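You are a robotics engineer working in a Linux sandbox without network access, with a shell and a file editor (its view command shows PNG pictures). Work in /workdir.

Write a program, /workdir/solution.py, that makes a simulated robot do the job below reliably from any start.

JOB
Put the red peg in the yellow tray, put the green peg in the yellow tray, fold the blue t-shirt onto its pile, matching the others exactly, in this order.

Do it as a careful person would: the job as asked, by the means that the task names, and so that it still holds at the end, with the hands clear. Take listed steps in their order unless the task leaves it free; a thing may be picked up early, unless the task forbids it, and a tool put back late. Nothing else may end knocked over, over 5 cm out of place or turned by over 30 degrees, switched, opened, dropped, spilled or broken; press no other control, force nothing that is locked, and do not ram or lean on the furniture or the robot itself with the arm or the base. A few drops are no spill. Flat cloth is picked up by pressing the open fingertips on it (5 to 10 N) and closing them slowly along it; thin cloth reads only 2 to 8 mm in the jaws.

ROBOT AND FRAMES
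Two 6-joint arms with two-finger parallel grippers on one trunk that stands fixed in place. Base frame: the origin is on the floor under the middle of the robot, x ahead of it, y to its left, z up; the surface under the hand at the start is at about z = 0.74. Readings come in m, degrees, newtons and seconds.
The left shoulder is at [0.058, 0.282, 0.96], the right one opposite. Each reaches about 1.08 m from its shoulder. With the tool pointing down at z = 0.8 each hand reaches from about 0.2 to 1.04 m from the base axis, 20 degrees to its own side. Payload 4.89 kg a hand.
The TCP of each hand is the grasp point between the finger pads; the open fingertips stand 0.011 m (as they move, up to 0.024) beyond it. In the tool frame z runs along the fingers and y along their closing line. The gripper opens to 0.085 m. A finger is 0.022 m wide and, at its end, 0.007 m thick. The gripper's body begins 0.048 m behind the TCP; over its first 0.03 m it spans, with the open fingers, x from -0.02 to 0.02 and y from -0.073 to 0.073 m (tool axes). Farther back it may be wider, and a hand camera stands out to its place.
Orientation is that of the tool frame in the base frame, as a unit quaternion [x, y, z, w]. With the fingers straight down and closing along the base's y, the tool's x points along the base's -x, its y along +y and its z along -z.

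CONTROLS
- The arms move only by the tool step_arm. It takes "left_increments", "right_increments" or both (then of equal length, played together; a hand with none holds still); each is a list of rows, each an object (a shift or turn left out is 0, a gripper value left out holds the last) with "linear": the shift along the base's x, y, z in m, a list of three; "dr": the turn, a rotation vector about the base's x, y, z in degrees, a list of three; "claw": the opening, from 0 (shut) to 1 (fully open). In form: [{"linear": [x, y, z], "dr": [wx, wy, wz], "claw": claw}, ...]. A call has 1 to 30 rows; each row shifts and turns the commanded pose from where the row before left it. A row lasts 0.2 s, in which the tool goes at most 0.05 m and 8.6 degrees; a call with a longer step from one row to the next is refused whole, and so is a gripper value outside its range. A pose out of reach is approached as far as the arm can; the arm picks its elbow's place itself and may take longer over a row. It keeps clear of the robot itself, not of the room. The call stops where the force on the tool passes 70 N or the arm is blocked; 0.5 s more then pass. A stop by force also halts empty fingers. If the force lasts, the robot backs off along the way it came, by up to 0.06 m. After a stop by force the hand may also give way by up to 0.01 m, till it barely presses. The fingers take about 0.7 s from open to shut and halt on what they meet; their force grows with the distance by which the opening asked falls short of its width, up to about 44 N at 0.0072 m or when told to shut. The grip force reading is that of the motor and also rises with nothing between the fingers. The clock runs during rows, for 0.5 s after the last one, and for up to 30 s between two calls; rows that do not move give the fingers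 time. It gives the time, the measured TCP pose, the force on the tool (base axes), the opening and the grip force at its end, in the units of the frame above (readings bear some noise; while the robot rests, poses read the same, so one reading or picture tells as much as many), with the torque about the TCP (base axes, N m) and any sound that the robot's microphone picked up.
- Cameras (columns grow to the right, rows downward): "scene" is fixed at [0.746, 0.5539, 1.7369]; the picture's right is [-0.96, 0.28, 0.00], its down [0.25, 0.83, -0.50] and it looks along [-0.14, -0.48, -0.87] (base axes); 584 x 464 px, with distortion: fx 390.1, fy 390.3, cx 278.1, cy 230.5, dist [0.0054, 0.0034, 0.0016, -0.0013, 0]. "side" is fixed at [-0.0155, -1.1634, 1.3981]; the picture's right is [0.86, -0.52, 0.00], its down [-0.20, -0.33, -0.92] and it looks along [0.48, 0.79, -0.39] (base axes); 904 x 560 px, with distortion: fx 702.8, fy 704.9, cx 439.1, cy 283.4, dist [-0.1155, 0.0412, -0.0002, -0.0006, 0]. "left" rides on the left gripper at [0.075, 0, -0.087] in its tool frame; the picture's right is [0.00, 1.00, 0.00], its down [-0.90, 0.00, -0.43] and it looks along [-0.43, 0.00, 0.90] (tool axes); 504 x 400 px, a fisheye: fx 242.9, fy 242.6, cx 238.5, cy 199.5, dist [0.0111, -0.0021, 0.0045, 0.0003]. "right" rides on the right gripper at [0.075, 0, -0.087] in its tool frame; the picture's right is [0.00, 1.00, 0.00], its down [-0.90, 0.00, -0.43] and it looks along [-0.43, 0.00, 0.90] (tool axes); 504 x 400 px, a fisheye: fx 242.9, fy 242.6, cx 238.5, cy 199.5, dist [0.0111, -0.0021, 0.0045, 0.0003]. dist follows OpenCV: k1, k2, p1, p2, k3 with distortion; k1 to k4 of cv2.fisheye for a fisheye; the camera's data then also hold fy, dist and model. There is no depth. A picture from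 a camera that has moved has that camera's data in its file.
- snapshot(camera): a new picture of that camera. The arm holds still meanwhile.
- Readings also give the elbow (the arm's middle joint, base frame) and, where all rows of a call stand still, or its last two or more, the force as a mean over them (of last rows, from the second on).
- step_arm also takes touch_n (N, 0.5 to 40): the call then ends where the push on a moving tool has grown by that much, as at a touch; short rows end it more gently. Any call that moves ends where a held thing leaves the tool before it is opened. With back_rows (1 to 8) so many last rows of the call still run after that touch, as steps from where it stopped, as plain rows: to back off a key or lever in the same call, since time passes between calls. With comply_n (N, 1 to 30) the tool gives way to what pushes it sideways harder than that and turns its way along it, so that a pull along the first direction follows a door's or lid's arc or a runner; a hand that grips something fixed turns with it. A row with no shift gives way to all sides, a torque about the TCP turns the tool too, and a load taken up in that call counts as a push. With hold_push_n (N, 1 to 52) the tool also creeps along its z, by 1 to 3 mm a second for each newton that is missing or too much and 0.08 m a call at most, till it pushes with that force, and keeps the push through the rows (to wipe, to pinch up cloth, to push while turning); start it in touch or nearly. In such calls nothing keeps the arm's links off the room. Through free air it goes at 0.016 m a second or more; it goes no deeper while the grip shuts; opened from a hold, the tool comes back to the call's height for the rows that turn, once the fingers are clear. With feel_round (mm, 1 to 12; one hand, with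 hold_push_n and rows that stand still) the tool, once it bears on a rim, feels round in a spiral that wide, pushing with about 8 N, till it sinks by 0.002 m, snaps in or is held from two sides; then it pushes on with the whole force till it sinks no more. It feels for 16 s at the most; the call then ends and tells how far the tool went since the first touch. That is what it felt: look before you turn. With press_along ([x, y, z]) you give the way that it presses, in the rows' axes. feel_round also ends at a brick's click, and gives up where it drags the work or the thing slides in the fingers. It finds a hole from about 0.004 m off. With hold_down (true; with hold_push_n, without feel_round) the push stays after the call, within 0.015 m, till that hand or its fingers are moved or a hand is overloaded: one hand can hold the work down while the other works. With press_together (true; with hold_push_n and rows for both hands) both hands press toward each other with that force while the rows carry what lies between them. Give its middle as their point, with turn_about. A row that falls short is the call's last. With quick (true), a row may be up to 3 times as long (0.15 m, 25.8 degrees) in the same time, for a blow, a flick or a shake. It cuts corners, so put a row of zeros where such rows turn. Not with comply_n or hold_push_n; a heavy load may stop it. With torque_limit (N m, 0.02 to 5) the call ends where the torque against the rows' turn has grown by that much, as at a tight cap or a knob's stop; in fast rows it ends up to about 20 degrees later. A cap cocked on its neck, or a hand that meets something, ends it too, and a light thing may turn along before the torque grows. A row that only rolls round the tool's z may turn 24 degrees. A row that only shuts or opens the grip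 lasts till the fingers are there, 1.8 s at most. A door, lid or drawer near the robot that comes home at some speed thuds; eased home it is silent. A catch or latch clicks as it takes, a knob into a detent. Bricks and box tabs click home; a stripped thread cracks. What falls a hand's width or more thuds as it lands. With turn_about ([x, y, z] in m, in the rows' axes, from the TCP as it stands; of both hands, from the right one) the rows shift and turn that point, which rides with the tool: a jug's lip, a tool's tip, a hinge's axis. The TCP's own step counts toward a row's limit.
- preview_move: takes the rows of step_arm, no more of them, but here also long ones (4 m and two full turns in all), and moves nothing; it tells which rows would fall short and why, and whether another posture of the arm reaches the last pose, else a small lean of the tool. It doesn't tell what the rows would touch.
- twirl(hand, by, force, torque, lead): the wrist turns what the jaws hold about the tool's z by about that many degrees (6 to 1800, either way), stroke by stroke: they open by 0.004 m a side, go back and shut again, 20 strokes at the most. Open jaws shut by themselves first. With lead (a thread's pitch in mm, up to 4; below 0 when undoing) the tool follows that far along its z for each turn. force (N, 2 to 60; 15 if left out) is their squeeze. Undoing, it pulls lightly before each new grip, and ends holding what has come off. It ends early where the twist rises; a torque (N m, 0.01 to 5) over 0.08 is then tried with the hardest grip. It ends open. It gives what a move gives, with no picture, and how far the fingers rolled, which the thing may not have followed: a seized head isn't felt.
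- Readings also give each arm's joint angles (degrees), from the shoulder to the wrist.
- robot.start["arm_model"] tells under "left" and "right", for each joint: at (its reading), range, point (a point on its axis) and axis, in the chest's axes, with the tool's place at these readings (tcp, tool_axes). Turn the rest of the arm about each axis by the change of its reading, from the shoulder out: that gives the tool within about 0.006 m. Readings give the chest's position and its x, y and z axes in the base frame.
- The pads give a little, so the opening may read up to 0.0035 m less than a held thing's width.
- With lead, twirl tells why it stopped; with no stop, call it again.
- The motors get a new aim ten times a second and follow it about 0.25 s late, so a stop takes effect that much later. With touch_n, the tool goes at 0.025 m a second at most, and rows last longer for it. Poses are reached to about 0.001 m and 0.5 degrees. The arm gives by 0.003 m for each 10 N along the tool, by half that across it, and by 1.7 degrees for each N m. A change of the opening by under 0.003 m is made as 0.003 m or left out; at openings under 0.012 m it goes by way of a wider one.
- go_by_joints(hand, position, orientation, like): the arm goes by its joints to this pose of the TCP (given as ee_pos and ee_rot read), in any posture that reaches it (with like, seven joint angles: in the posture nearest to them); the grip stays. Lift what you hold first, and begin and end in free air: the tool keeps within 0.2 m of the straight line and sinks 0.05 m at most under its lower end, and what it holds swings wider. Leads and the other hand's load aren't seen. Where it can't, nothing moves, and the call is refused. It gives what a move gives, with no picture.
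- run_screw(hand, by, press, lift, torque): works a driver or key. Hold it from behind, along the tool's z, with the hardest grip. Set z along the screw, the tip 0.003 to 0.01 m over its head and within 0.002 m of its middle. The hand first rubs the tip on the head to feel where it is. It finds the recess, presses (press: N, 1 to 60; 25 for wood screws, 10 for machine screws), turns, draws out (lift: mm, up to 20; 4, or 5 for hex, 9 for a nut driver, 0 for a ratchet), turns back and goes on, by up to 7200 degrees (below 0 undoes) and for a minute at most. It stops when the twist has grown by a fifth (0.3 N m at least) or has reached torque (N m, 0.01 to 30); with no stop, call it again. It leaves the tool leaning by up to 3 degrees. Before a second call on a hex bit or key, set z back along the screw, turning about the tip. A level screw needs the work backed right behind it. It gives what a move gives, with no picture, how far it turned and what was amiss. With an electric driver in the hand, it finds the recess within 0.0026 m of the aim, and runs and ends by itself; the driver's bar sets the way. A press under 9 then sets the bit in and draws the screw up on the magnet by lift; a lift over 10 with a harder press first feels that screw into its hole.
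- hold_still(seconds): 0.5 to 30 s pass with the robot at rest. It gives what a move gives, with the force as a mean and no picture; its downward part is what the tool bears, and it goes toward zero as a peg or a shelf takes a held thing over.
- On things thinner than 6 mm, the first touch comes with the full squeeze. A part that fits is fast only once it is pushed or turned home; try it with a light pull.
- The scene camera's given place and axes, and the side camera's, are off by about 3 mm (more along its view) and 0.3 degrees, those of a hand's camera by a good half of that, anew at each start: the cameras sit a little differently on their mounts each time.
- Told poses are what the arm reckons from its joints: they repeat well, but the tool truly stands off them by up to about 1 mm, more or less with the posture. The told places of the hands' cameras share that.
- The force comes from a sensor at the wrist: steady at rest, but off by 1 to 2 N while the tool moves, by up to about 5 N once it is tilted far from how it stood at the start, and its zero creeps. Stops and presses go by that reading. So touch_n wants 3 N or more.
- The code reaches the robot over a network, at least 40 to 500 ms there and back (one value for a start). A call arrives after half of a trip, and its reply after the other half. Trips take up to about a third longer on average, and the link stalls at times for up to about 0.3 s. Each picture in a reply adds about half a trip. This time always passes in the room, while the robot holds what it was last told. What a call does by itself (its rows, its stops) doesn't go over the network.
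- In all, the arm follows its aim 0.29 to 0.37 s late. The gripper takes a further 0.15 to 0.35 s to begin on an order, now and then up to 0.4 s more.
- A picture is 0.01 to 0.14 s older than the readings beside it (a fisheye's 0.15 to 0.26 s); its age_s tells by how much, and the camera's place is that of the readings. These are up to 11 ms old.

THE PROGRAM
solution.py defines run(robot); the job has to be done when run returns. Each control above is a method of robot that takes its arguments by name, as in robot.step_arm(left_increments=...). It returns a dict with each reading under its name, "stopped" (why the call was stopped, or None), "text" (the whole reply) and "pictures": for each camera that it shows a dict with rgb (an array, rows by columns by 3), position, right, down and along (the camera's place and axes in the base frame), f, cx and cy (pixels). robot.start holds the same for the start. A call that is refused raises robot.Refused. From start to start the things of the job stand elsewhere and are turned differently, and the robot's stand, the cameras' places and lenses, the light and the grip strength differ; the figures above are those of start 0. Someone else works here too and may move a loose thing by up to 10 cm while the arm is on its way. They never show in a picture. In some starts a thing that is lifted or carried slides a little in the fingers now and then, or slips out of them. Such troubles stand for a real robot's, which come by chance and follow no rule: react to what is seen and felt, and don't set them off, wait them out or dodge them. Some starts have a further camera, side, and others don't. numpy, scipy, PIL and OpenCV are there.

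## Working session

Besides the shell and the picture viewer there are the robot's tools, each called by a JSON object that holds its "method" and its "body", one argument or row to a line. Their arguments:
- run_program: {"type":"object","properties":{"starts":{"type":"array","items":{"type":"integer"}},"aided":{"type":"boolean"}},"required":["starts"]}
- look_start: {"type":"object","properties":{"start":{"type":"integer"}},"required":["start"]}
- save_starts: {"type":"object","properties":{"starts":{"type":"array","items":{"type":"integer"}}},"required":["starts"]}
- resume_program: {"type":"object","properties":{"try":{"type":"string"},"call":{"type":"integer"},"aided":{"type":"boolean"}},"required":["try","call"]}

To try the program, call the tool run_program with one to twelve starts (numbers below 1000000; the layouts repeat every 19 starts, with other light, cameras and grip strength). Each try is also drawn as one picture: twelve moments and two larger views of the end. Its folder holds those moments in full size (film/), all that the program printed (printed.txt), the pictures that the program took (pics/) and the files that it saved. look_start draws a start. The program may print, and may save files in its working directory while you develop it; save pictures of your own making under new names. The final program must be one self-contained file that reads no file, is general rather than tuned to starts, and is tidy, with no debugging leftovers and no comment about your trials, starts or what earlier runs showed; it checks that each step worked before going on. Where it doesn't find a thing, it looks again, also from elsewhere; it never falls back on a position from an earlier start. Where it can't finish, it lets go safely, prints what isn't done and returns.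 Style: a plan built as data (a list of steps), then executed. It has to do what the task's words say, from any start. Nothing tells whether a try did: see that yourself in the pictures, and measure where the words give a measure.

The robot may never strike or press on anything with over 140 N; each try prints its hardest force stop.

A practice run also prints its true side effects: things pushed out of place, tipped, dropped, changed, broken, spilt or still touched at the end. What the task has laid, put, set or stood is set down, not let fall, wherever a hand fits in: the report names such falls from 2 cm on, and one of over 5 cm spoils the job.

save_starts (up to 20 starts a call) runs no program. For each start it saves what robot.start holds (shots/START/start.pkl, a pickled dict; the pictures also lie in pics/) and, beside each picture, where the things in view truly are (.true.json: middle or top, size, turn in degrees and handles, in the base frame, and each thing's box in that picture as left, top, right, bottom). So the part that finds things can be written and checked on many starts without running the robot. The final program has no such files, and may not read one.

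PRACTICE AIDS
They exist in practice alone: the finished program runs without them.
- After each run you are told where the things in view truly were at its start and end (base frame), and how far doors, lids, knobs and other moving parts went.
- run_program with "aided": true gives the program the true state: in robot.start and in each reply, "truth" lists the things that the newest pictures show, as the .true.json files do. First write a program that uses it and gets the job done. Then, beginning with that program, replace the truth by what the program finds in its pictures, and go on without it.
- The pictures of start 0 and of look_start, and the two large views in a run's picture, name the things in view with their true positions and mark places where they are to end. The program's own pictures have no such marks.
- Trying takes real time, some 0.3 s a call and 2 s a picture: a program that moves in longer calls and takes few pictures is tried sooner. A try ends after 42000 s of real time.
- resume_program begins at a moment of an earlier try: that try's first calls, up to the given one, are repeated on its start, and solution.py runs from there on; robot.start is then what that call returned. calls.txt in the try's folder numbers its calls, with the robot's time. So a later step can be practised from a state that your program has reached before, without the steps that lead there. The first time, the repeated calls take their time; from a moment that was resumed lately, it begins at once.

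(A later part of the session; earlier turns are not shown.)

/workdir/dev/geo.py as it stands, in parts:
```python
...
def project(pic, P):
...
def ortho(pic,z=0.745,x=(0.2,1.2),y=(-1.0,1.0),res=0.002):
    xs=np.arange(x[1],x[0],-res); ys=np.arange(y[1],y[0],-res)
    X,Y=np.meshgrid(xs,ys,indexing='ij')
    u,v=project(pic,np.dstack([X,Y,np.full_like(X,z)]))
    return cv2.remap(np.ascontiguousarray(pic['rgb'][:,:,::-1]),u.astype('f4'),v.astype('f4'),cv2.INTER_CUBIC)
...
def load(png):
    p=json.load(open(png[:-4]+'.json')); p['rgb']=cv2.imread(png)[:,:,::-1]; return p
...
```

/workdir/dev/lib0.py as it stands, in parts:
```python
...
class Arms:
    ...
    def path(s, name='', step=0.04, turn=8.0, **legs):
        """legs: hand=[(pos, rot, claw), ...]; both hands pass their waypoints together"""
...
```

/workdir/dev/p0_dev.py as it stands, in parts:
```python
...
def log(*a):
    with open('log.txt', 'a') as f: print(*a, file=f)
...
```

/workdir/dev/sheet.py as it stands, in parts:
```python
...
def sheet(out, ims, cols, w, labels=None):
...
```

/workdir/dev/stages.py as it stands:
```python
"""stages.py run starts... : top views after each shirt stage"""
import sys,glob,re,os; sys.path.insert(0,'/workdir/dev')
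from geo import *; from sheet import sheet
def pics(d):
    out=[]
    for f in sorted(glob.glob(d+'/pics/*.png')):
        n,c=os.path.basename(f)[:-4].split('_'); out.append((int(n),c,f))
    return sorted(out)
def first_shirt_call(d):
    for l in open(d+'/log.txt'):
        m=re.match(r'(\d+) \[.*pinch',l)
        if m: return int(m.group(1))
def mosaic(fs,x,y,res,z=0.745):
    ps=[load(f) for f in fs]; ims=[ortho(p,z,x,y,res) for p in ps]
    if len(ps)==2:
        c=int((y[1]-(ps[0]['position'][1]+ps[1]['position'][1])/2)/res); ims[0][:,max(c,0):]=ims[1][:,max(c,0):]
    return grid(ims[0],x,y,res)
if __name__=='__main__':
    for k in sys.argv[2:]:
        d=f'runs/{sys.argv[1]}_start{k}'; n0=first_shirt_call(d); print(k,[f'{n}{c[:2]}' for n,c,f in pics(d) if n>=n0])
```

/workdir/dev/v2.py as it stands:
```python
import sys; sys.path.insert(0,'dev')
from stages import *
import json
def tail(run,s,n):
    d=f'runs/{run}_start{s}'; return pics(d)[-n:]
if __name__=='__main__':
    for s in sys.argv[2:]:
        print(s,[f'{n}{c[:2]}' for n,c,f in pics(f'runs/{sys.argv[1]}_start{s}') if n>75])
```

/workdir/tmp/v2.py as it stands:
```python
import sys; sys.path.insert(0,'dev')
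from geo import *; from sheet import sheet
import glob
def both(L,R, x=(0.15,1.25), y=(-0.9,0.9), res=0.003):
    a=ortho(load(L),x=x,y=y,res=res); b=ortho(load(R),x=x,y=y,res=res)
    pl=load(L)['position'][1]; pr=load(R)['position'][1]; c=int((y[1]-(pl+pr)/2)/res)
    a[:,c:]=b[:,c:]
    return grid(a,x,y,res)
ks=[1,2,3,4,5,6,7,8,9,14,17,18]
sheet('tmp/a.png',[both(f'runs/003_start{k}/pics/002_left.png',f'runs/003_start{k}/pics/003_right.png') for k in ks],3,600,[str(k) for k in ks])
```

```bash
cd /workdir; python3 dev/v2.py 013 10 11 8 2 9 14 | cut -c1-900; for s in 10 11 8 9 14; do echo == $s; sed -n '/STAGE fold_in_half/,/STAGE flatten/p' runs/013_start$s/log.txt | grep -v "snap" | cut -c1-260; done; echo == 2; tail -22 runs/013_start2/log.txt | cut -c1-300
```

```text
10 ['78le', '79ri', '81le', '82ri', '83si', '92ri', '93si', '99si', '104le', '105ri', '106si', '111si', '116le', '117ri', '118si', '124si', '127le', '128ri', '129si', '134si', '138le', '139ri', '140si', '144si', '147sc', '148si', '150sc', '151si', '154ri', '155si', '160ri', '161si', '165ri', '166si', '173ri', '174si']
11 ['79ri', '80si', '86si', '91le', '92ri', '93si', '99si', '104le', '105ri', '106si', '112si', '115le', '116ri', '117si', '122si', '126le', '127ri', '128si', '132si', '135sc', '136si', '138sc', '139si', '142ri', '143si', '150ri', '151si', '156ri', '157si', '166ri', '167si']
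8 ['79le', '80ri', '82le', '83ri', '84si', '93ri', '94si', '100si', '105le', '106ri', '107si', '112si', '117le', '118ri', '119si', '124si', '128le', '129ri', '130si', '135si', '139le', '140ri', '141si', '144si', '148sc', '149si', '151sc', '152si', '155ri', '156si', '161si', '164ri', '165si', '174ri', '175si']
2 ['77ri', '78si']
9 ['78ri', '79si', '85si', '90le', '91ri', '92si', '98si', '103le', '104ri', '105si', '110si', '114le', '115ri', '116si', '121si', '124le', '125ri', '126si', '130si', '134sc', '135si', '137sc', '138si', '141ri', '142si', '147ri', '148si']
14 ['76le', '77ri', '80le', '81ri', '83ri', '91ri', '99le', '100ri', '102le', '103ri', '105le', '106ri', '107si', '115ri', '116si', '122si', '127le', '128ri', '129si', '134si', '139le', '140ri', '141si', '146si', '149le', '150ri', '151si', '156si', '160le', '161ri', '162si', '165si', '169sc', '170si', '172sc', '173si', '176ri', '177si', '184ri', '185si', '190ri', '191si']
== 10
STAGE fold_in_half
99 [overview<look_at_shirt<fold_in_half] t=206.0 rows=11 wall=8 stop=None | l [0.603, 0.3, 1.332] Fz -0.5 w 0.0848 ff 0.1 | r [0.602, -0.279, 1.331] Fz -0.6 w 0.0853 ff 0.2
   strip [0.574 0.409] 90.6 0.93 [88.7, 90.0] [-0.     0.012] widths [[-0.148, 0.151], [-0.142, 0.142], [-0.141, 0.138], [-0.14, 0.139], [-0.134, 0.14]]
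      left -0.656 -0.009
      right -0.659 -0.002
   pinch {'left': ([0.715, 0.37], -91, 4), 'right': ([0.451, 0.38], -91, 4)}
103 [pinch<fold_in_half] t=211.3 rows=19 wall=12 stop=None | l [0.718, 0.37, 0.805] Fz 0.5 w 0.0405 ff 0.1 | r [0.45, 0.381, 0.805] Fz 1.1 w 0.0405 ff 0.1
104 [pinch<fold_in_half] t=214.7 rows=4 wall=108 stop=None | l [0.718, 0.37, 0.767] Fz 6.4 w 0.0056 ff 28.9 | r [0.452, 0.381, 0.768] Fz 5.4 w 0.0069 ff 16.0
     T [[0.67, -0.243, 0.759], [0.521, -0.239, 0.747], [0.635, 0.307, 0.746], [0.576, 0.306, 0.773]] [0.583, 0.412, 0.745] 0.55 0.773 [[0.722, 0.4, 0.753], [0.457, 0.409, 0.745], [0.441, -0.25, 0.745], [0.715, -0.251, 0.742]] 
105 [carry<fold_over<fold_in_half] t=220.5 rows=24 wall=235 stop=None | l [0.7, -0.223, 0.79] Fz 0.8 w 0.0052 ff 28.8 | r [0.457, -0.234, 0.79] Fz 1.2 w 0.0064 ff 15.5
     T [[0.649, -0.25, 0.756], [0.524, -0.25, 0.746], [0.624, -0.198, 0.756], [0.581, -0.195, 0.745]] [0.576, -0.183, 0.774] 0.25 0.792 [[0.733, 0.02, 0.764], [0.444, 0.026, 0.752], [0.441, -0.259, 0.753], [0.716, -0.253, 0.741]] 
     T [[0.65, -0.25, 0.756], [0.524, -0.25, 0.746], [0.624, -0.198, 0.756], [0.581, -0.195, 0.745]] [0.576, -0.183, 0.775] 0.25 0.792 [[0.733, 0.02, 0.764], [0.444, 0.026, 0.752], [0.442, -0.259, 0.753], [0.716, -0.253, 0.741]] 
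107 [release<fold_over<fold_in_half] t=222.9 rows=3 wall=86 stop=None | l [0.68, -0.213, 0.859] Fz 0.0 w 0.0351 ff 0.1 | r [0.457, -0.249, 0.856] Fz -0.5 w 0.0356 ff 0.1
     T [[0.649, -0.252, 0.753], [0.526, -0.251, 0.746], [0.624, -0.197, 0.757], [0.581, -0.195, 0.745]] [0.569, -0.194, 0.759] 0.26 0.809 [[0.733, 0.021, 0.764], [0.444, 0.027, 0.75], [0.44, -0.258, 0.755], [0.731, -0.242, 0.771]] 
STAGE lay_on_pile
108 [overview<look_at_shirt<lay_on_pile] t=226.7 rows=15 wall=41 stop=None | l [0.602, 0.3, 1.331] Fz 0.0 w 0.0853 ff 0.0 | r [0.602, -0.279, 1.333] Fz -0.6 w 0.0853 ff 0.0
     T [[0.649, -0.252, 0.753], [0.526, -0.251, 0.746], [0.624, -0.197, 0.757], [0.581, -0.195, 0.745]] [0.569, -0.194, 0.759] 0.26 0.809 [[0.733, 0.021, 0.764], [0.444, 0.027, 0.75], [0.44, -0.258, 0.755], [0.731, -0.241, 0.771]] 
   bundle [0.595 0.028] -92.6 hem [array([0.268, 0.132]), array([ 0.286, -0.14 ])] lengths [[0.002, 0.276], [-0.001, 0.284], [-0.005, 0.287], [0.001, 0.302], [0.008, 0.292]] widths [[-0.147, 0.147], [-0.149, 0.147], [-0.142, 0.144]] print [ 0.133 -0.011]
   held {'left': array([0.24205103, 0.126     ]), 'right': array([ 0.26023431, -0.124     ])}
   pinch {'left': ([0.707, -0.219], -93, 14), 'right': ([0.463, -0.226], -93, 8)}
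112 [pinch<lay_on_pile] t=231.8 rows=16 wall=29 stop=None | l [0.713, -0.214, 0.808] Fz 1.1 w 0.0504 ff 0.0 | r [0.462, -0.225, 0.806] Fz 1.3 w 0.05 ff 0.0
     T [[0.649, -0.252, 0.753], [0.526, -0.251, 0.746], [0.624, -0.197, 0.757], [0.581, -0.195, 0.745]] [0.569, -0.194, 0.759] 0.26 0.809 [[0.733, 0.021, 0.764], [0.444, 0.027, 0.75], [0.44, -0.258, 0.755], [0.731, -0.242, 0.771]] 
113 [pinch<lay_on_pile] t=236.4 rows=4 wall=312 stop=None | l [0.711, -0.215, 0.773] Fz 10.4 w 0.008 ff 25.5 | r [0.465, -0.224, 0.772] Fz 13.2 w 0.0099 ff 26.8
     T [[0.655, -0.253, 0.751], [0.525, -0.251, 0.745], [0.629, -0.2, 0.75], [0.584, -0.198, 0.745]] [0.574, -0.195, 0.759] 0.25 0.79 [[0.735, 0.016, 0.764], [0.445, 0.023, 0.751], [0.464, -0.269, 0.764], [0.723, -0.255, 0.741]] 
115 [carry<lay_on_pile] t=239.3 rows=9 wall=180 stop=None | l [0.716, -0.077, 1.105] Fz -0.6 w 0.008 ff 24.4 | r [0.47, -0.065, 1.125] Fz -1.9 w 0.0088 ff 22.2
     T [[0.487, -0.156, 0.742], [0.481, -0.097, 1.038], [0.508, -0.072, 0.946], [0.67, -0.11, 0.953]] [0.576, -0.045, 1.093] 0.12 1.143 [[0.443, 0.038, 0.919], [0.455, -0.122, 0.892], [0.722, -0.114, 1.087], [0.739, -0.046, 1.058]] 
116 [carry<lay_on_pile] t=243.3 rows=15 wall=186 stop=None | l [0.37, -0.31, 1.089] Fz -0.1 w 0.0076 ff 23.3 | r [0.378, -0.558, 1.108] Fz -1.7 w 0.0084 ff 21.3
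     T [[0.397, -0.429, 0.781], [0.406, -0.537, 1.02], [0.382, -0.518, 0.928], [0.412, -0.354, 0.935]] [0.35, -0.451, 1.077] 0.11 1.125 [[0.415, -0.31, 1.063], [0.331, -0.296, 1.02], [0.289, -0.593, 0.896], [0.416, -0.573, 1.035]] 
     T [[0.397, -0.429, 0.781], [0.406, -0.536, 1.02], [0.381, -0.518, 0.928], [0.415, -0.35, 0.936]] [0.35, -0.451, 1.078] 0.11 1.125 [[0.415, -0.31, 1.063], [0.332, -0.296, 1.021], [0.288, -0.593, 0.896], [0.416, -0.573, 1.035]] 
     T [[0.397, -0.429, 0.781], [0.406, -0.536, 1.02], [0.381, -0.518, 0.928], [0.413, -0.353, 0.936]] [0.35, -0.451, 1.078] 0.11 1.125 [[0.415, -0.31, 1.064], [0.331, -0.296, 1.021], [0.286, -0.593, 0.897], [0.416, -0.573, 1.034]] 
119 [carry<lay_on_pile] t=247.3 rows=14 wall=158 stop=None | l [0.62, -0.301, 0.823] Fz 1.2 w 0.0071 ff 23.6 | r [0.646, -0.548, 0.823] Fz 2.6 w 0.0084 ff 21.3
     T [[0.397, -0.438, 0.78], [0.651, -0.514, 0.78], [0.531, -0.487, 0.78], [0.546, -0.377, 0.78]] [0.615, -0.443, 0.8] 0.27 0.842 [[0.661, -0.292, 0.802], [0.389, -0.307, 0.775], [0.425, -0.59, 0.795], [0.679, -0.558, 0.808]] 
     T [[0.397, -0.438, 0.78], [0.651, -0.514, 0.78], [0.531, -0.487, 0.78], [0.546, -0.377, 0.78]] [0.615, -0.443, 0.8] 0.27 0.841 [[0.661, -0.292, 0.802], [0.389, -0.307, 0.775], [0.425, -0.59, 0.795], [0.679, -0.558, 0.808]] 
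122 [release<lay_on_pile] t=250.4 rows=3 wall=112 stop=None | l [0.6, -0.284, 0.891] Fz -0.1 w 0.0452 ff 0.0 | r [0.638, -0.548, 0.891] Fz 1.3 w 0.0452 ff 0.0
     T [[0.397, -0.438, 0.78], [0.651, -0.515, 0.781], [0.531, -0.488, 0.78], [0.547, -0.377, 0.78]] [0.617, -0.447, 0.789] 0.28 0.839 [[0.663, -0.292, 0.802], [0.389, -0.308, 0.775], [0.425, -0.59, 0.807], [0.706, -0.549, 0.807]] 
STAGE flatten_collar
== 11
STAGE fold_in_half
88 [overview<look_at_shirt<fold_in_half] t=212.0 rows=11 wall=21 stop=None | l [0.6, 0.299, 1.331] Fz 0.3 w 0.0851 ff 0.1 | r [0.6, -0.28, 1.331] Fz 0.4 w 0.0851 ff 0.0
   strip [0.563 0.412] 91.6 0.94 [89.0, 88.9] [-0.001  0.024] widths [[-0.144, 0.163], [-0.141, 0.146], [-0.138, 0.128], [-0.141, 0.14], [-0.139, 0.145]]
      left -0.647 -0.01
      right -0.654 -0.002
   pinch {'left': ([0.715, 0.373], -91, 4), 'right': ([0.44, 0.386], -91, 4)}
92 [pinch<fold_in_half] t=219.8 rows=19 wall=15 stop=None | l [0.717, 0.37, 0.805] Fz 0.6 w 0.04 ff 0.1 | r [0.439, 0.386, 0.805] Fz 0.6 w 0.0396 ff 0.0
93 [pinch<fold_in_half] t=224.1 rows=4 wall=140 stop=None | l [0.717, 0.37, 0.767] Fz 5.9 w 0.0068 ff 17.5 | r [0.44, 0.386, 0.768] Fz 4.9 w 0.004 ff 25.1
     T [[0.651, -0.227, 0.763], [0.51, -0.24, 0.759], [0.633, 0.317, 0.745], [0.626, 0.326, 0.771]] [0.569, 0.418, 0.743] 0.55 0.778 [[0.722, 0.409, 0.747], [0.439, 0.41, 0.749], [0.436, -0.239, 0.743], [0.72, -0.234, 0.742]] 
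94 [carry<fold_over<fold_in_half] t=230.0 rows=24 wall=244 stop=None | l [0.7, -0.21, 0.79] Fz 1.2 w 0.0068 ff 16.8 | r [0.45, -0.228, 0.789] Fz 1.9 w 0.0036 ff 24.5
     T [[0.636, -0.235, 0.748], [0.52, -0.251, 0.752], [0.627, -0.204, 0.76], [0.58, -0.217, 0.746]] [0.562, -0.165, 0.765] 0.25 0.79 [[0.446, 0.033, 0.754], [0.436, -0.25, 0.75], [0.718, -0.246, 0.741], [0.741, 0.023, 0.75]] 
     T [[0.636, -0.235, 0.748], [0.52, -0.251, 0.752], [0.627, -0.204, 0.76], [0.58, -0.218, 0.746]] [0.562, -0.165, 0.764] 0.25 0.789 [[0.446, 0.033, 0.754], [0.436, -0.25, 0.75], [0.718, -0.247, 0.741], [0.741, 0.022, 0.75]] 
96 [release<fold_over<fold_in_half] t=233.8 rows=3 wall=122 stop=None | l [0.68, -0.202, 0.858] Fz 0.1 w 0.0347 ff 0.0 | r [0.45, -0.243, 0.855] Fz 1.1 w 0.0347 ff 0.0
     T [[0.636, -0.235, 0.749], [0.522, -0.252, 0.747], [0.627, -0.204, 0.761], [0.58, -0.217, 0.746]] [0.562, -0.165, 0.758] 0.25 0.796 [[0.446, 0.033, 0.753], [0.434, -0.249, 0.755], [0.718, -0.247, 0.742], [0.741, 0.022, 0.75]] 
STAGE lay_on_pile
97 [overview<look_at_shirt<lay_on_pile] t=237.9 rows=15 wall=12 stop=None | l [0.6, 0.299, 1.33] Fz -0.2 w 0.0851 ff 0.0 | r [0.602, -0.281, 1.331] Fz 0.5 w 0.0851 ff 0.2
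   bundle [0.592 0.032] -92.0 hem [array([0.257, 0.134]), array([ 0.282, -0.146])] lengths [[0.002, 0.276], [-0.001, 0.278], [-0.002, 0.28], [0.0, 0.283], [0.005, 0.284]] widths [[-0.146, 0.148], [-0.147, 0.147], [-0.149, 0.147]] print [ 0.133 -0.011]
   held {'left': array([0.23118639, 0.132     ]), 'right': array([ 0.25569064, -0.133     ])}
   pinch {'left': ([0.712, -0.204], -92, 11), 'right': ([0.453, -0.219], -92, 8)}
101 [pinch<lay_on_pile] t=244.4 rows=16 wall=27 stop=None | l [0.716, -0.203, 0.806] Fz 1.3 w 0.05 ff 0.2 | r [0.452, -0.219, 0.806] Fz 0.6 w 0.0504 ff 0.0
     T [[0.636, -0.235, 0.749], [0.522, -0.252, 0.747], [0.627, -0.204, 0.761], [0.58, -0.217, 0.746]] [0.562, -0.165, 0.758] 0.25 0.794 [[0.446, 0.033, 0.753], [0.434, -0.249, 0.755], [0.718, -0.247, 0.742], [0.741, 0.022, 0.75]] 
102 [pinch<lay_on_pile] t=247.4 rows=4 wall=171 stop=None | l [0.715, -0.203, 0.773] Fz 13.8 w 0.0088 ff 24.5 | r [0.454, -0.219, 0.772] Fz 18.4 w 0.0101 ff 23.7
     T [[0.641, -0.237, 0.747], [0.516, -0.254, 0.747], [0.631, -0.207, 0.754], [0.582, -0.22, 0.744]] [0.564, -0.167, 0.761] 0.25 0.788 [[0.448, 0.032, 0.754], [0.446, -0.245, 0.751], [0.723, -0.248, 0.741], [0.743, 0.02, 0.75]] 
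104 [carry<lay_on_pile] t=251.0 rows=9 wall=194 stop=None | l [0.719, -0.075, 1.093] Fz 0.0 w 0.0085 ff 25.3 | r [0.457, -0.064, 1.12] Fz -1.3 w 0.0092 ff 21.8
     T [[0.48, -0.129, 0.742], [0.46, -0.103, 1.027], [0.535, -0.124, 0.959], [0.61, -0.098, 0.993]] [0.57, -0.024, 1.082] 0.12 1.136 [[0.447, 0.049, 0.924], [0.442, -0.098, 1.025], [0.724, -0.112, 0.973], [0.74, -0.054, 1.055]] 
105 [carry<lay_on_pile] t=255.3 rows=15 wall=190 stop=None | l [0.321, -0.396, 1.078] Fz 0.6 w 0.0079 ff 24.9 | r [0.316, -0.664, 1.102] Fz -1.0 w 0.0092 ff 20.3
     T [[0.366, -0.534, 0.781], [0.355, -0.652, 1.01], [0.373, -0.582, 0.941], [0.347, -0.509, 0.98]] [0.273, -0.549, 1.069] 0.12 1.119 [[0.313, -0.372, 1.016], [0.207, -0.672, 0.903], [0.351, -0.672, 1.035], [0.36, -0.391, 0.921]] 
     T [[0.366, -0.534, 0.781], [0.355, -0.652, 1.01], [0.371, -0.581, 0.94], [0.345, -0.508, 0.98]] [0.273, -0.549, 1.069] 0.12 1.119 [[0.311, -0.371, 1.016], [0.204, -0.671, 0.905], [0.351, -0.672, 1.035], [0.352, -0.385, 0.924]] 
     T [[0.366, -0.534, 0.781], [0.355, -0.652, 1.01], [0.372, -0.582, 0.94], [0.343, -0.508, 0.98]] [0.273, -0.549, 1.069] 0.12 1.119 [[0.311, -0.371, 1.016], [0.205, -0.671, 0.904], [0.352, -0.671, 1.021], [0.355, -0.388, 0.919]] 
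108 [carry<lay_on_pile] t=260.4 rows=14 wall=168 stop=None | l [0.56, -0.396, 0.822] Fz 1.4 w 0.0079 ff 25.2 | r [0.58, -0.663, 0.821] Fz 3.0 w 0.0092 ff 20.7
     T [[0.358, -0.532, 0.781], [0.576, -0.656, 0.78], [0.516, -0.572, 0.78], [0.533, -0.502, 0.78]] [0.533, -0.552, 0.804] 0.27 0.846 [[0.597, -0.391, 0.807], [0.323, -0.431, 0.775], [0.352, -0.68, 0.822], [0.61, -0.675, 0.806]] 
     T [[0.358, -0.532, 0.781], [0.577, -0.656, 0.78], [0.516, -0.572, 0.78], [0.533, -0.503, 0.78]] [0.534, -0.552, 0.804] 0.27 0.846 [[0.598, -0.391, 0.806], [0.323, -0.431, 0.775], [0.352, -0.68, 0.822], [0.61, -0.675, 0.807]] 
111 [release<lay_on_pile] t=264.3 rows=3 wall=125 stop=None | l [0.542, -0.375, 0.889] Fz 0.0 w 0.0448 ff 0.0 | r [0.572, -0.663, 0.89] Fz -0.1 w 0.0452 ff 0.0
     T [[0.358, -0.532, 0.781], [0.577, -0.657, 0.781], [0.516, -0.572, 0.78], [0.532, -0.503, 0.78]] [0.529, -0.554, 0.8] 0.28 0.843 [[0.333, -0.422, 0.778], [0.35, -0.68, 0.819], [0.608, -0.695, 0.787], [0.594, -0.381, 0.811]] 
STAGE flatten_collar
== 8
STAGE fold_in_half
100 [overview<look_at_shirt<fold_in_half] t=202.2 rows=11 wall=23 stop=None | l [0.601, 0.301, 1.331] Fz 0.0 w 0.0847 ff 0.0 | r [0.603, -0.278, 1.332] Fz -0.9 w 0.0853 ff 0.1
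     T [[0.678, -0.239, 0.76], [0.519, -0.248, 0.747], [0.645, 0.292, 0.751], [0.575, 0.3, 0.764]] [0.576, 0.416, 0.742] 0.54 0.778 [[0.718, 0.4, 0.745], [0.443, 0.405, 0.749], [0.438, -0.25, 0.752], [0.715, -0.247, 0.742]] 
   strip [0.568 0.41 ] 90.4 0.95 [90.6, 90.8] [0.    0.006] widths [[-0.141, 0.143], [-0.138, 0.139], [-0.138, 0.138], [-0.139, 0.137], [-0.135, 0.142]]
      left -0.652 -0.009
      right -0.652 -0.003
   pinch {'left': ([0.699, 0.374], -89, 4), 'right': ([0.447, 0.377], -89, 4)}
104 [pinch<fold_in_half] t=208.5 rows=18 wall=15 stop=None | l [0.701, 0.376, 0.805] Fz 0.0 w 0.0408 ff 0.0 | r [0.448, 0.38, 0.806] Fz -0.6 w 0.0405 ff 0.0
105 [pinch<fold_in_half] t=215.3 rows=4 wall=267 stop=None | l [0.7, 0.375, 0.767] Fz 4.8 w 0.0061 ff 17.9 | r [0.449, 0.38, 0.768] Fz 3.0 w 0.0041 ff 41.5
     T [[0.678, -0.239, 0.761], [0.519, -0.248, 0.747], [0.639, 0.301, 0.746], [0.585, 0.305, 0.764]] [0.578, 0.413, 0.743] 0.53 0.778 [[0.694, 0.414, 0.741], [0.449, 0.406, 0.754], [0.438, -0.25, 0.753], [0.715, -0.247, 0.742]] 
106 [carry<fold_over<fold_in_half] t=220.9 rows=24 wall=229 stop=None | l [0.7, -0.218, 0.79] Fz 1.2 w 0.0061 ff 17.8 | r [0.46, -0.224, 0.789] Fz 1.5 w 0.0041 ff 41.0
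     T [[0.659, -0.254, 0.752], [0.521, -0.254, 0.748], [0.64, -0.206, 0.755], [0.6, -0.2, 0.747]] [0.585, -0.176, 0.771] 0.25 0.794 [[0.451, 0.032, 0.76], [0.437, -0.255, 0.749], [0.717, -0.253, 0.752], [0.739, 0.019, 0.762]] 
     T [[0.659, -0.254, 0.752], [0.521, -0.255, 0.748], [0.64, -0.206, 0.755], [0.6, -0.2, 0.747]] [0.585, -0.176, 0.771] 0.25 0.794 [[0.451, 0.032, 0.76], [0.437, -0.255, 0.749], [0.717, -0.253, 0.751], [0.739, 0.019, 0.762]] 
< truncated lines 95-113 >
...[[0.59, -0.327, 0.751], [0.422, -0.392, 0.753], [0.548, -0.559, 0.78], [0.549, -0.52, 0.78]] [0.585, -0.538, 0.796] 0.29 0.833 [[0.565, -0.282, 0.755], [0.317, -0.405, 0.75], [0.48, -0.691, 0.789], [0.673, -0.657, 0.807]] 
123 [release<lay_on_pile] t=249.2 rows=3 wall=97 stop=None | l [0.577, -0.388, 0.888] Fz -0.1 w 0.0452 ff 0.1 | r [0.624, -0.662, 0.891] Fz -0.9 w 0.0452 ff 0.1
     T [[0.59, -0.327, 0.751], [0.422, -0.392, 0.753], [0.547, -0.558, 0.78], [0.549, -0.52, 0.78]] [0.583, -0.535, 0.79] 0.3 0.833 [[0.565, -0.282, 0.754], [0.317, -0.405, 0.749], [0.478, -0.69, 0.787], [0.669, -0.659, 0.803]] 
STAGE flatten_collar
== 9
STAGE fold_in_half
88 [overview<look_at_shirt<fold_in_half] t=190.0 rows=11 wall=9 stop=None | l [0.602, 0.303, 1.331] Fz -0.2 w 0.0851 ff 0.0 | r [0.601, -0.282, 1.333] Fz 0.3 w 0.0851 ff 0.1
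   strip [0.575 0.411] 90.3 0.92 [88.8, 89.4] [-0.     0.009] widths [[-0.139, 0.147], [-0.139, 0.14], [-0.141, 0.136], [-0.136, 0.138], [-0.138, 0.144]]
      left -0.655 -0.006
      right -0.656 -0.002
   pinch {'left': ([0.705, 0.371], -91, 20), 'right': ([0.453, 0.379], -91, 6)}
92 [pinch<fold_in_half] t=196.1 rows=19 wall=13 stop=None | l [0.708, 0.382, 0.807] Fz 0.1 w 0.0403 ff 0.0 | r [0.452, 0.379, 0.806] Fz 0.2 w 0.0395 ff 0.0
93 [pinch<fold_in_half] t=199.0 rows=4 wall=92 stop=None | l [0.708, 0.383, 0.769] Fz 4.5 w 0.0045 ff 21.0 | r [0.452, 0.379, 0.768] Fz 3.6 w 0.0039 ff 20.8
     T [[0.654, -0.243, 0.757], [0.514, -0.237, 0.757], [0.638, 0.311, 0.746], [0.583, 0.311, 0.766]] [0.583, 0.418, 0.743] 0.54 0.772 [[0.708, 0.409, 0.747], [0.449, 0.408, 0.744], [0.432, -0.239, 0.754], [0.716, -0.244, 0.754]] 
94 [carry<fold_over<fold_in_half] t=205.0 rows=25 wall=239 stop=None | l [0.692, -0.227, 0.794] Fz 0.6 w 0.0039 ff 20.9 | r [0.451, -0.249, 0.785] Fz -0.2 w 0.0036 ff 20.5
     T [[0.631, -0.249, 0.75], [0.516, -0.245, 0.755], [0.613, -0.155, 0.754], [0.666, -0.133, 0.749]] [0.581, -0.183, 0.786] 0.25 0.816 [[0.729, 0.032, 0.753], [0.441, 0.043, 0.751], [0.436, -0.25, 0.742], [0.721, -0.252, 0.745]] 
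     T [[0.631, -0.249, 0.75], [0.516, -0.245, 0.755], [0.613, -0.155, 0.754], [0.666, -0.133, 0.749]] [0.581, -0.183, 0.788] 0.25 0.817 [[0.729, 0.032, 0.753], [0.441, 0.043, 0.751], [0.436, -0.25, 0.742], [0.721, -0.252, 0.745]] 
96 [release<fold_over<fold_in_half] t=207.8 rows=3 wall=82 stop=None | l [0.667, -0.22, 0.861] Fz 0.4 w 0.0353 ff 0.1 | r [0.451, -0.28, 0.837] Fz -1.4 w 0.0347 ff 0.0
     T [[0.631, -0.249, 0.75], [0.519, -0.247, 0.747], [0.613, -0.154, 0.754], [0.666, -0.132, 0.749]] [0.571, -0.219, 0.779] 0.27 0.806 [[0.729, 0.033, 0.752], [0.441, 0.043, 0.75], [0.449, -0.287, 0.751], [0.721, -0.253, 0.746]] 
STAGE lay_on_pile
97 [overview<look_at_shirt<lay_on_pile] t=211.8 rows=15 wall=39 stop=None | l [0.6, 0.304, 1.331] Fz -0.1 w 0.0851 ff 0.1 | r [0.6, -0.282, 1.333] Fz -0.4 w 0.0848 ff 0.0
     T [[0.631, -0.249, 0.75], [0.519, -0.247, 0.747], [0.613, -0.154, 0.754], [0.666, -0.132, 0.749]] [0.572, -0.22, 0.779] 0.27 0.806 [[0.729, 0.033, 0.752], [0.441, 0.043, 0.75], [0.449, -0.287, 0.752], [0.721, -0.253, 0.746]] 
   bundle [0.583 0.041] -91.5 hem [array([0.28 , 0.136]), array([ 0.29 , -0.137])] lengths [[0.004, 0.291], [0.003, 0.292], [-0.003, 0.294], [-0.001, 0.333], [0.003, 0.33]] widths [[-0.143, 0.144], [-0.152, 0.147], [-0.145, 0.144]] print [ 0.125 -0.004]
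   held {'left': array([0.2541451, 0.124    ]), 'right': array([ 0.26387152, -0.126     ])}
   pinch {'left': ([0.697, -0.217], -91, 11), 'right': ([0.453, -0.22], -91, 8)}
101 [pinch<lay_on_pile] t=217.4 rows=16 wall=25 stop=None | l [0.701, -0.21, 0.807] Fz -0.1 w 0.0504 ff 0.0 | r [0.451, -0.222, 0.807] Fz 0.6 w 0.0501 ff 0.0
     T [[0.631, -0.249, 0.75], [0.519, -0.247, 0.747], [0.613, -0.154, 0.754], [0.666, -0.132, 0.749]] [0.572, -0.22, 0.78] 0.27 0.797 [[0.729, 0.033, 0.752], [0.441, 0.043, 0.75], [0.449, -0.287, 0.752], [0.721, -0.253, 0.746]] 
102 [pinch<lay_on_pile] t=222.2 rows=4 wall=245 stop=None | l [0.7, -0.21, 0.774] Fz 13.1 w 0.0101 ff 20.2 | r [0.452, -0.222, 0.771] Fz 9.3 w 0.0087 ff 20.7
     T [[0.633, -0.248, 0.751], [0.509, -0.246, 0.747], [0.611, -0.158, 0.752], [0.668, -0.133, 0.749]] [0.579, -0.222, 0.777] 0.26 0.795 [[0.728, 0.032, 0.754], [0.441, 0.044, 0.749], [0.449, -0.284, 0.765], [0.722, -0.252, 0.75]] 
104 [carry<lay_on_pile] t=225.4 rows=9 wall=182 stop=None | l [0.705, -0.059, 1.117] Fz -0.1 w 0.0081 ff 16.8 | r [0.456, -0.058, 1.129] Fz -0.9 w 0.0084 ff 20.2
     T [[0.458, -0.124, 0.742], [0.456, -0.085, 1.052], [0.504, -0.055, 0.953], [0.678, -0.066, 0.951]] [0.591, -0.064, 1.12] 0.11 1.151 [[0.714, -0.017, 1.032], [0.433, 0.046, 0.899], [0.464, -0.131, 0.75], [0.711, -0.094, 1.104]] 
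105 [carry<lay_on_pile] t=229.4 rows=15 wall=227 stop=None | l [0.354, -0.403, 1.101] Fz -0.3 w 0.0076 ff 15.0 | r [0.369, -0.662, 1.112] Fz -1.2 w 0.0076 ff 18.8
     T [[0.372, -0.532, 0.764], [0.398, -0.651, 1.035], [0.377, -0.608, 0.935], [0.36, -0.431, 0.93]] [0.367, -0.524, 1.105] 0.11 1.136 [[0.317, -0.394, 0.966], [0.264, -0.686, 0.88], [0.432, -0.659, 1.111], [0.392, -0.398, 1.088]] 
     T [[0.372, -0.532, 0.764], [0.398, -0.652, 1.036], [0.382, -0.608, 0.936], [0.359, -0.439, 0.932]] [0.367, -0.524, 1.105] 0.11 1.136 [[0.318, -0.397, 1.025], [0.274, -0.687, 0.877], [0.432, -0.659, 1.111], [0.391, -0.398, 1.088]] 
     T [[0.372, -0.532, 0.764], [0.398, -0.652, 1.035], [0.379, -0.609, 0.935], [0.357, -0.437, 0.931]] [0.367, -0.524, 1.105] 0.11 1.136 [[0.315, -0.398, 0.981], [0.269, -0.687, 0.878], [0.432, -0.659, 1.111], [0.391, -0.398, 1.088]] 
108 [carry<lay_on_pile] t=233.9 rows=14 wall=175 stop=None | l [0.607, -0.394, 0.818] Fz 1.9 w 0.0073 ff 14.9 | r [0.63, -0.647, 0.818] Fz 2.5 w 0.0076 ff 19.3
     T [[0.36, -0.549, 0.742], [0.66, -0.629, 0.781], [0.52, -0.585, 0.78], [0.508, -0.396, 0.785]] [0.632, -0.509, 0.823] 0.29 0.86 [[0.378, -0.402, 0.782], [0.335, -0.623, 0.751], [0.653, -0.663, 0.814], [0.645, -0.381, 0.807]] 
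     T [[0.36, -0.549, 0.742], [0.661, -0.629, 0.781], [0.521, -0.585, 0.78], [0.508, -0.396, 0.785]] [0.633, -0.509, 0.823] 0.29 0.86 [[0.378, -0.402, 0.782], [0.335, -0.623, 0.752], [0.654, -0.663, 0.814], [0.645, -0.381, 0.807]] 
     T [[0.36, -0.549, 0.742], [0.661, -0.629, 0.781], [0.521, -0.585, 0.78], [0.508, -0.396, 0.785]] [0.633, -0.509, 0.823] 0.29 0.86 [[0.378, -0.402, 0.782], [0.335, -0.623, 0.752], [0.654, -0.662, 0.814], [0.645, -0.381, 0.807]] 
111 [release<lay_on_pile] t=237.3 rows=3 wall=119 stop=None | l [0.573, -0.377, 0.876] Fz 0.4 w 0.0451 ff 0.1 | r [0.607, -0.649, 0.876] Fz -0.7 w 0.0445 ff 0.1
     T [[0.36, -0.549, 0.742], [0.655, -0.653, 0.783], [0.52, -0.585, 0.78], [0.508, -0.395, 0.783]] [0.676, -0.509, 0.806] 0.32 0.872 [[0.377, -0.402, 0.782], [0.335, -0.623, 0.751], [0.708, -0.656, 0.798], [0.646, -0.374, 0.811]] 
STAGE flatten_collar
== 14
STAGE fold_in_half
121 [overview<look_at_shirt<fold_in_half] t=216.0 rows=11 wall=13 stop=None | l [0.597, 0.301, 1.332] Fz 0.0 w 0.0853 ff 0.0 | r [0.597, -0.279, 1.33] Fz -0.1 w 0.0853 ff 0.1
   strip [0.614 0.414] 92.2 0.93 [89.9, 90.4] [-0.     0.008] widths [[-0.144, 0.145], [-0.139, 0.14], [-0.136, 0.138], [-0.138, 0.139], [-0.132, 0.139]]
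      left -0.653 -0.006
      right -0.66 -0.007
   pinch {'left': ([0.75, 0.381], -90, 4), 'right': ([0.493, 0.379], -90, 4)}
125 [pinch<fold_in_half] t=220.7 rows=18 wall=12 stop=None | l [0.749, 0.382, 0.805] Fz 0.2 w 0.0405 ff 0.0 | r [0.489, 0.381, 0.804] Fz 0.9 w 0.04 ff 0.1
126 [pinch<fold_in_half] t=223.7 rows=4 wall=101 stop=None | l [0.748, 0.383, 0.767] Fz 5.5 w 0.0067 ff 13.9 | r [0.49, 0.381, 0.768] Fz 6.9 w 0.0045 ff 20.4
     T [[0.71, -0.23, 0.752], [0.551, -0.232, 0.745], [0.679, 0.314, 0.746], [0.642, 0.31, 0.767]] [0.621, 0.416, 0.743] 0.52 0.781 [[0.744, 0.413, 0.742], [0.493, 0.407, 0.754], [0.491, -0.243, 0.743], [0.763, -0.235, 0.742]] 
127 [carry<fold_over<fold_in_half] t=229.4 rows=24 wall=240 stop=None | l [0.739, -0.206, 0.79] Fz 0.7 w 0.0065 ff 13.7 | r [0.499, -0.232, 0.787] Fz 1.8 w 0.004 ff 21.0
     T [[0.705, -0.244, 0.748], [0.554, -0.245, 0.745], [0.674, -0.207, 0.753], [0.631, -0.208, 0.744]] [0.622, -0.175, 0.771] 0.24 0.79 [[0.779, 0.012, 0.756], [0.49, 0.028, 0.757], [0.497, -0.259, 0.764], [0.758, -0.252, 0.741]] 
     T [[0.705, -0.244, 0.748], [0.554, -0.245, 0.745], [0.674, -0.207, 0.753], [0.631, -0.208, 0.744]] [0.622, -0.175, 0.772] 0.24 0.79 [[0.779, 0.012, 0.756], [0.49, 0.028, 0.757], [0.497, -0.259, 0.764], [0.758, -0.252, 0.741]] 
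129 [release<fold_over<fold_in_half] t=231.5 rows=3 wall=67 stop=None | l [0.716, -0.195, 0.859] Fz -0.7 w 0.0355 ff 0.0 | r [0.498, -0.248, 0.854] Fz 0.3 w 0.0352 ff 0.0
     T [[0.705, -0.243, 0.751], [0.555, -0.245, 0.745], [0.674, -0.206, 0.755], [0.631, -0.208, 0.744]] [0.618, -0.171, 0.769] 0.24 0.801 [[0.778, 0.012, 0.755], [0.49, 0.029, 0.756], [0.49, -0.257, 0.765], [0.758, -0.252, 0.742]] 
STAGE lay_on_pile
130 [overview<look_at_shirt<lay_on_pile] t=235.1 rows=15 wall=17 stop=None | l [0.597, 0.303, 1.333] Fz -0.1 w 0.0853 ff 0.0 | r [0.597, -0.278, 1.331] Fz -0.4 w 0.0848 ff 0.1
   bundle [0.636 0.027] -92.5 hem [array([0.255, 0.135]), array([ 0.284, -0.136])] lengths [[0.006, 0.275], [0.001, 0.28], [-0.002, 0.28], [-0.001, 0.291], [0.001, 0.292]] widths [[-0.146, 0.143], [-0.142, 0.141], [-0.139, 0.133]] print [ 0.137 -0.014]
   held {'left': array([0.2286905, 0.114    ]), 'right': array([ 0.25805372, -0.12      ])}
   pinch {'left': ([0.737, -0.206], -93, 18), 'right': ([0.508, -0.226], -93, 8)}
134 [pinch<lay_on_pile] t=240.5 rows=16 wall=45 stop=None | l [0.739, -0.198, 0.811] Fz 0.1 w 0.05 ff 0.1 | r [0.502, -0.224, 0.805] Fz 0.4 w 0.05 ff 0.1
     T [[0.705, -0.243, 0.751], [0.555, -0.245, 0.745], [0.674, -0.206, 0.755], [0.631, -0.208, 0.744]] [0.618, -0.171, 0.77] 0.24 0.801 [[0.778, 0.012, 0.755], [0.49, 0.029, 0.756], [0.49, -0.258, 0.763], [0.758, -0.252, 0.742]] 
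135 [pinch<lay_on_pile] t=244.5 rows=4 wall=234 stop=None | l [0.738, -0.199, 0.775] Fz 9.2 w 0.0092 ff 21.0 | r [0.505, -0.224, 0.773] Fz 18.8 w 0.0107 ff 20.5
     T [[0.707, -0.244, 0.75], [0.55, -0.245, 0.743], [0.676, -0.209, 0.749], [0.63, -0.21, 0.744]] [0.626, -0.181, 0.766] 0.23 0.797 [[0.781, 0.005, 0.757], [0.492, 0.026, 0.761], [0.502, -0.262, 0.755], [0.757, -0.252, 0.741]] 
137 [carry<lay_on_pile] t=247.1 rows=9 wall=144 stop=None | l [0.742, -0.075, 1.094] Fz -0.2 w 0.008 ff 18.8 | r [0.511, -0.066, 1.121] Fz -1.0 w 0.0092 ff 16.9
     T [[0.517, -0.139, 0.742], [0.498, -0.092, 1.042], [0.606, -0.113, 0.966], [0.638, -0.105, 0.989]] [0.631, -0.038, 1.086] 0.13 1.134 [[0.761, -0.035, 1.044], [0.493, 0.08, 0.916], [0.527, -0.164, 0.743], [0.765, -0.113, 1.08]] 
138 [carry<lay_on_pile] t=250.8 rows=15 wall=201 stop=None | l [0.455, -0.465, 1.075] Fz -0.3 w 0.0075 ff 17.3 | r [0.465, -0.709, 1.105] Fz -0.4 w 0.008 ff 14.8
     T [[0.475, -0.569, 0.753], [0.499, -0.706, 1.024], [0.515, -0.593, 0.959], [0.495, -0.587, 0.978]] [0.429, -0.585, 1.073] 0.12 1.116 [[0.43, -0.454, 1.026], [0.33, -0.733, 0.884], [0.49, -0.723, 1.078], [0.499, -0.453, 1.068]] 
     T [[0.474, -0.569, 0.754], [0.499, -0.706, 1.024], [0.513, -0.593, 0.959], [0.5, -0.587, 0.977]] [0.429, -0.586, 1.072] 0.12 1.115 [[0.43, -0.455, 1.026], [0.33, -0.734, 0.884], [0.49, -0.723, 1.078], [0.499, -0.454, 1.067]] 
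     T [[0.473, -0.569, 0.754], [0.499, -0.707, 1.023], [0.508, -0.593, 0.958], [0.502, -0.587, 0.977]] [0.429, -0.586, 1.072] 0.12 1.115 [[0.429, -0.455, 1.026], [0.329, -0.736, 0.886], [0.49, -0.724, 1.078], [0.499, -0.454, 1.067]] 
141 [carry<lay_on_pile] t=254.7 rows=14 wall=180 stop=None | l [0.69, -0.45, 0.813] Fz -1.2 w 0.0073 ff 16.6 | r [0.733, -0.698, 0.822] Fz 3.5 w 0.008 ff 14.4
     T [[0.472, -0.586, 0.742], [0.732, -0.683, 0.78], [0.668, -0.574, 0.78], [0.686, -0.58, 0.783]] [0.688, -0.578, 0.804] 0.25 0.843 [[0.736, -0.439, 0.82], [0.469, -0.484, 0.785], [0.502, -0.742, 0.83], [0.776, -0.701, 0.811]] 
     T [[0.472, -0.586, 0.742], [0.732, -0.683, 0.78], [0.668, -0.574, 0.78], [0.686, -0.58, 0.783]] [0.688, -0.578, 0.804] 0.25 0.843 [[0.736, -0.439, 0.819], [0.469, -0.484, 0.785], [0.502, -0.742, 0.83], [0.776, -0.701, 0.811]] 
144 [release<lay_on_pile] t=257.4 rows=3 wall=103 stop=None | l [0.661, -0.408, 0.864] Fz -1.6 w 0.0452 ff 0.2 | r [0.705, -0.691, 0.889] Fz 0.0 w 0.0447 ff 0.1
     T [[0.472, -0.586, 0.742], [0.732, -0.682, 0.781], [0.668, -0.574, 0.78], [0.686, -0.581, 0.784]] [0.686, -0.577, 0.806] 0.26 0.841 [[0.742, -0.436, 0.8], [0.469, -0.484, 0.785], [0.5, -0.744, 0.823], [0.777, -0.709, 0.803]] 
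STAGE flatten_collar
== 2
   pinch {'right': ([0.67, 0.03], 6, 0)}
63 [pinch<spread_shirt] t=109.6 rows=7 wall=67 stop=None | l [0.87, 0.169, 0.992] Fz 0.7 w 0.002 ff 20.1 | r [0.671, 0.031, 0.803] Fz -0.1 w 0.0396 ff 0.1
     T [[1.004, -0.063, 0.741], [0.889, -0.05, 0.752], [0.535, -0.228, 0.741], [0.884, 0.17, 0.95]] [0.671, 0.074, 0.744] 0.37 0.983 [[0.893, 0.174, 0.957], [0.631, 0.056, 0.748], [0.546, -0.251, 0.758], [1.017, -0.168, 0.754]] 
64 [pinch<spread_shirt] t=116.1 rows=4 wall=262 stop=None | l [0.87, 0.169, 0.992] Fz 0.4 w 0.002 ff 19.9 | r [0.673, 0.032, 0.768] Fz 11.0 w 0.0044 ff 4.8
     T [[1.004, -0.063, 0.741], [0.889, -0.05, 0.752], [0.535, -0.223, 0.741], [0.883, 0.169, 0.95]] [0.669, 0.062, 0.742] 0.36 0.983 [[0.893, 0.173, 0.957], [0.639, 0.047, 0.75], [0.546, -0.247, 0.758], [1.017, -0.168, 0.754]] 
65 [carry<hang_and_lay<spread_shirt] t=120.3 rows=17 wall=139 stop=stopped in row 17 (right hand): the held thing left the tool; the commanded pose is now the measured one | l [0.955, 0.337, 1.326] Fz -0.4 w 0.002 ff 20.1 | r [0.953, -0.208, 1.324] Fz 0.7 w 0.0 ff 16.2
     T [[1.02, 0.517, 0.804], [1.004, 0.315, 0.742], [0.967, 0.19, 0.763], [0.961, 0.324, 1.29]] [0.993, 0.286, 0.916] 0.14 1.316 [[1.053, 0.545, 0.811], [0.881, 0.303, 0.76], [1.007, 0.173, 0.748], [1.09, 0.515, 0.788]] 
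   SHORT 0.001 
Traceback (most recent call last):
  File "solution.py", line 991, in run
    log('STAGE', stage.__name__); DEV['stage'] = stage.__name__; stage(job)
                                                                 ~~~~~^^^^^
  File "solution.py", line 773, in spread_shirt
    hang_and_lay(job, dict.fromkeys(HANDS, lane.heading), NECK_Y - 0.075, 0.54, 0.56, max(job.table.near, 0.37), 0)
    ~~~~~~~~~~~~^^^^^^^^^^^^^^^^^^^^^^^^^^^^^^^^^^^^^^^^^^^^^^^^^^^^^^^^^^^^^^^^^^^^^^^^^^^^^^^^^^^^^^^^^^^^^^^^^^^
  File "solution.py", line 741, in hang_and_lay
    carry(job, *swing(job, station(start_x, TABLE + drop + 0.01, 15), {hand: (yaws[hand], 90) for hand in HANDS}))
    ~~~~~^^^^^^^^^^^^^^^^^^^^^^^^^^^^^^^^^^^^^^^^^^^^^^^^^^^^^^^^^^^^^^^^^^^^^^^^^^^^^^^^^^^^^^^^^^^^^^^^^^^^^^^^^
  File "solution.py", line 692, in carry
    raise Unfinished("the arms did not get where they had to")
<run_path>.Unfinished: the arms did not get where they had to
```

```bash
cd /workdir; cat > dev/vv.py <<'E'
import sys; sys.path.insert(0,'/workdir/dev')
from stages import *
def P(r,s,n): return glob.glob(f'/workdir/runs/{r}_start{s}/pics/{n:03d}_*.png')[0]
def M(r,s,a): return mosaic([P(r,s,a),P(r,s,a+1)],(0.25,1.15),(-0.35,0.55),0.002)
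def pile(r,s):
    for l in open(f'/workdir/runs/{r}_start{s}/log.txt'):
        if l.startswith('survey'): return [float(v) for v in re.findall(r'Box\(\[(.*?)\]',l)[1].split(',')]
def T(r,s,a,z=0.8,w=0.27):
    x,y=pile(r,s); return ortho(load(P(r,s,a)),z,(x-w,x+w),(y-w,y+w),0.001)
def B(r,s,a): return ortho(load(P(r,s,a)),0.765,(0.33,0.87),(-0.38,0.16),0.001)
def S(r,s,a,c=None,w=170):
    p=load(P(r,s,a))
    if c is None: c=(*pile(r,s),0.82)
    u,v=project(p,np.array(c)); im=cv2.copyMakeBorder(cv2.imread(P(r,s,a)),400,400,400,400,0)
    return im[int(v)+400-w:int(v)+400+w,int(u)+400-w:int(u)+400+w]
E
cat > dev/v1.py <<'E'
from vv import *
r='013'; ims=[]
for s,b,h,l,t in ((10,139,148,151,154),(11,127,136,139,142),(8,140,149,152,155),(9,125,135,138,141),(14,161,170,173,176)):
    x,y=pile(r,s)
    ims+=[B(r,s,b),S(r,s,h,(x-.15,y,.95),230),S(r,s,l),T(r,s,t),S(r,s,t+1)]
sheet('/tmp/a.png',ims,5,370)
E
rm -f /tmp/a.png; python3 dev/v1.py
```

```text
(no output)
```

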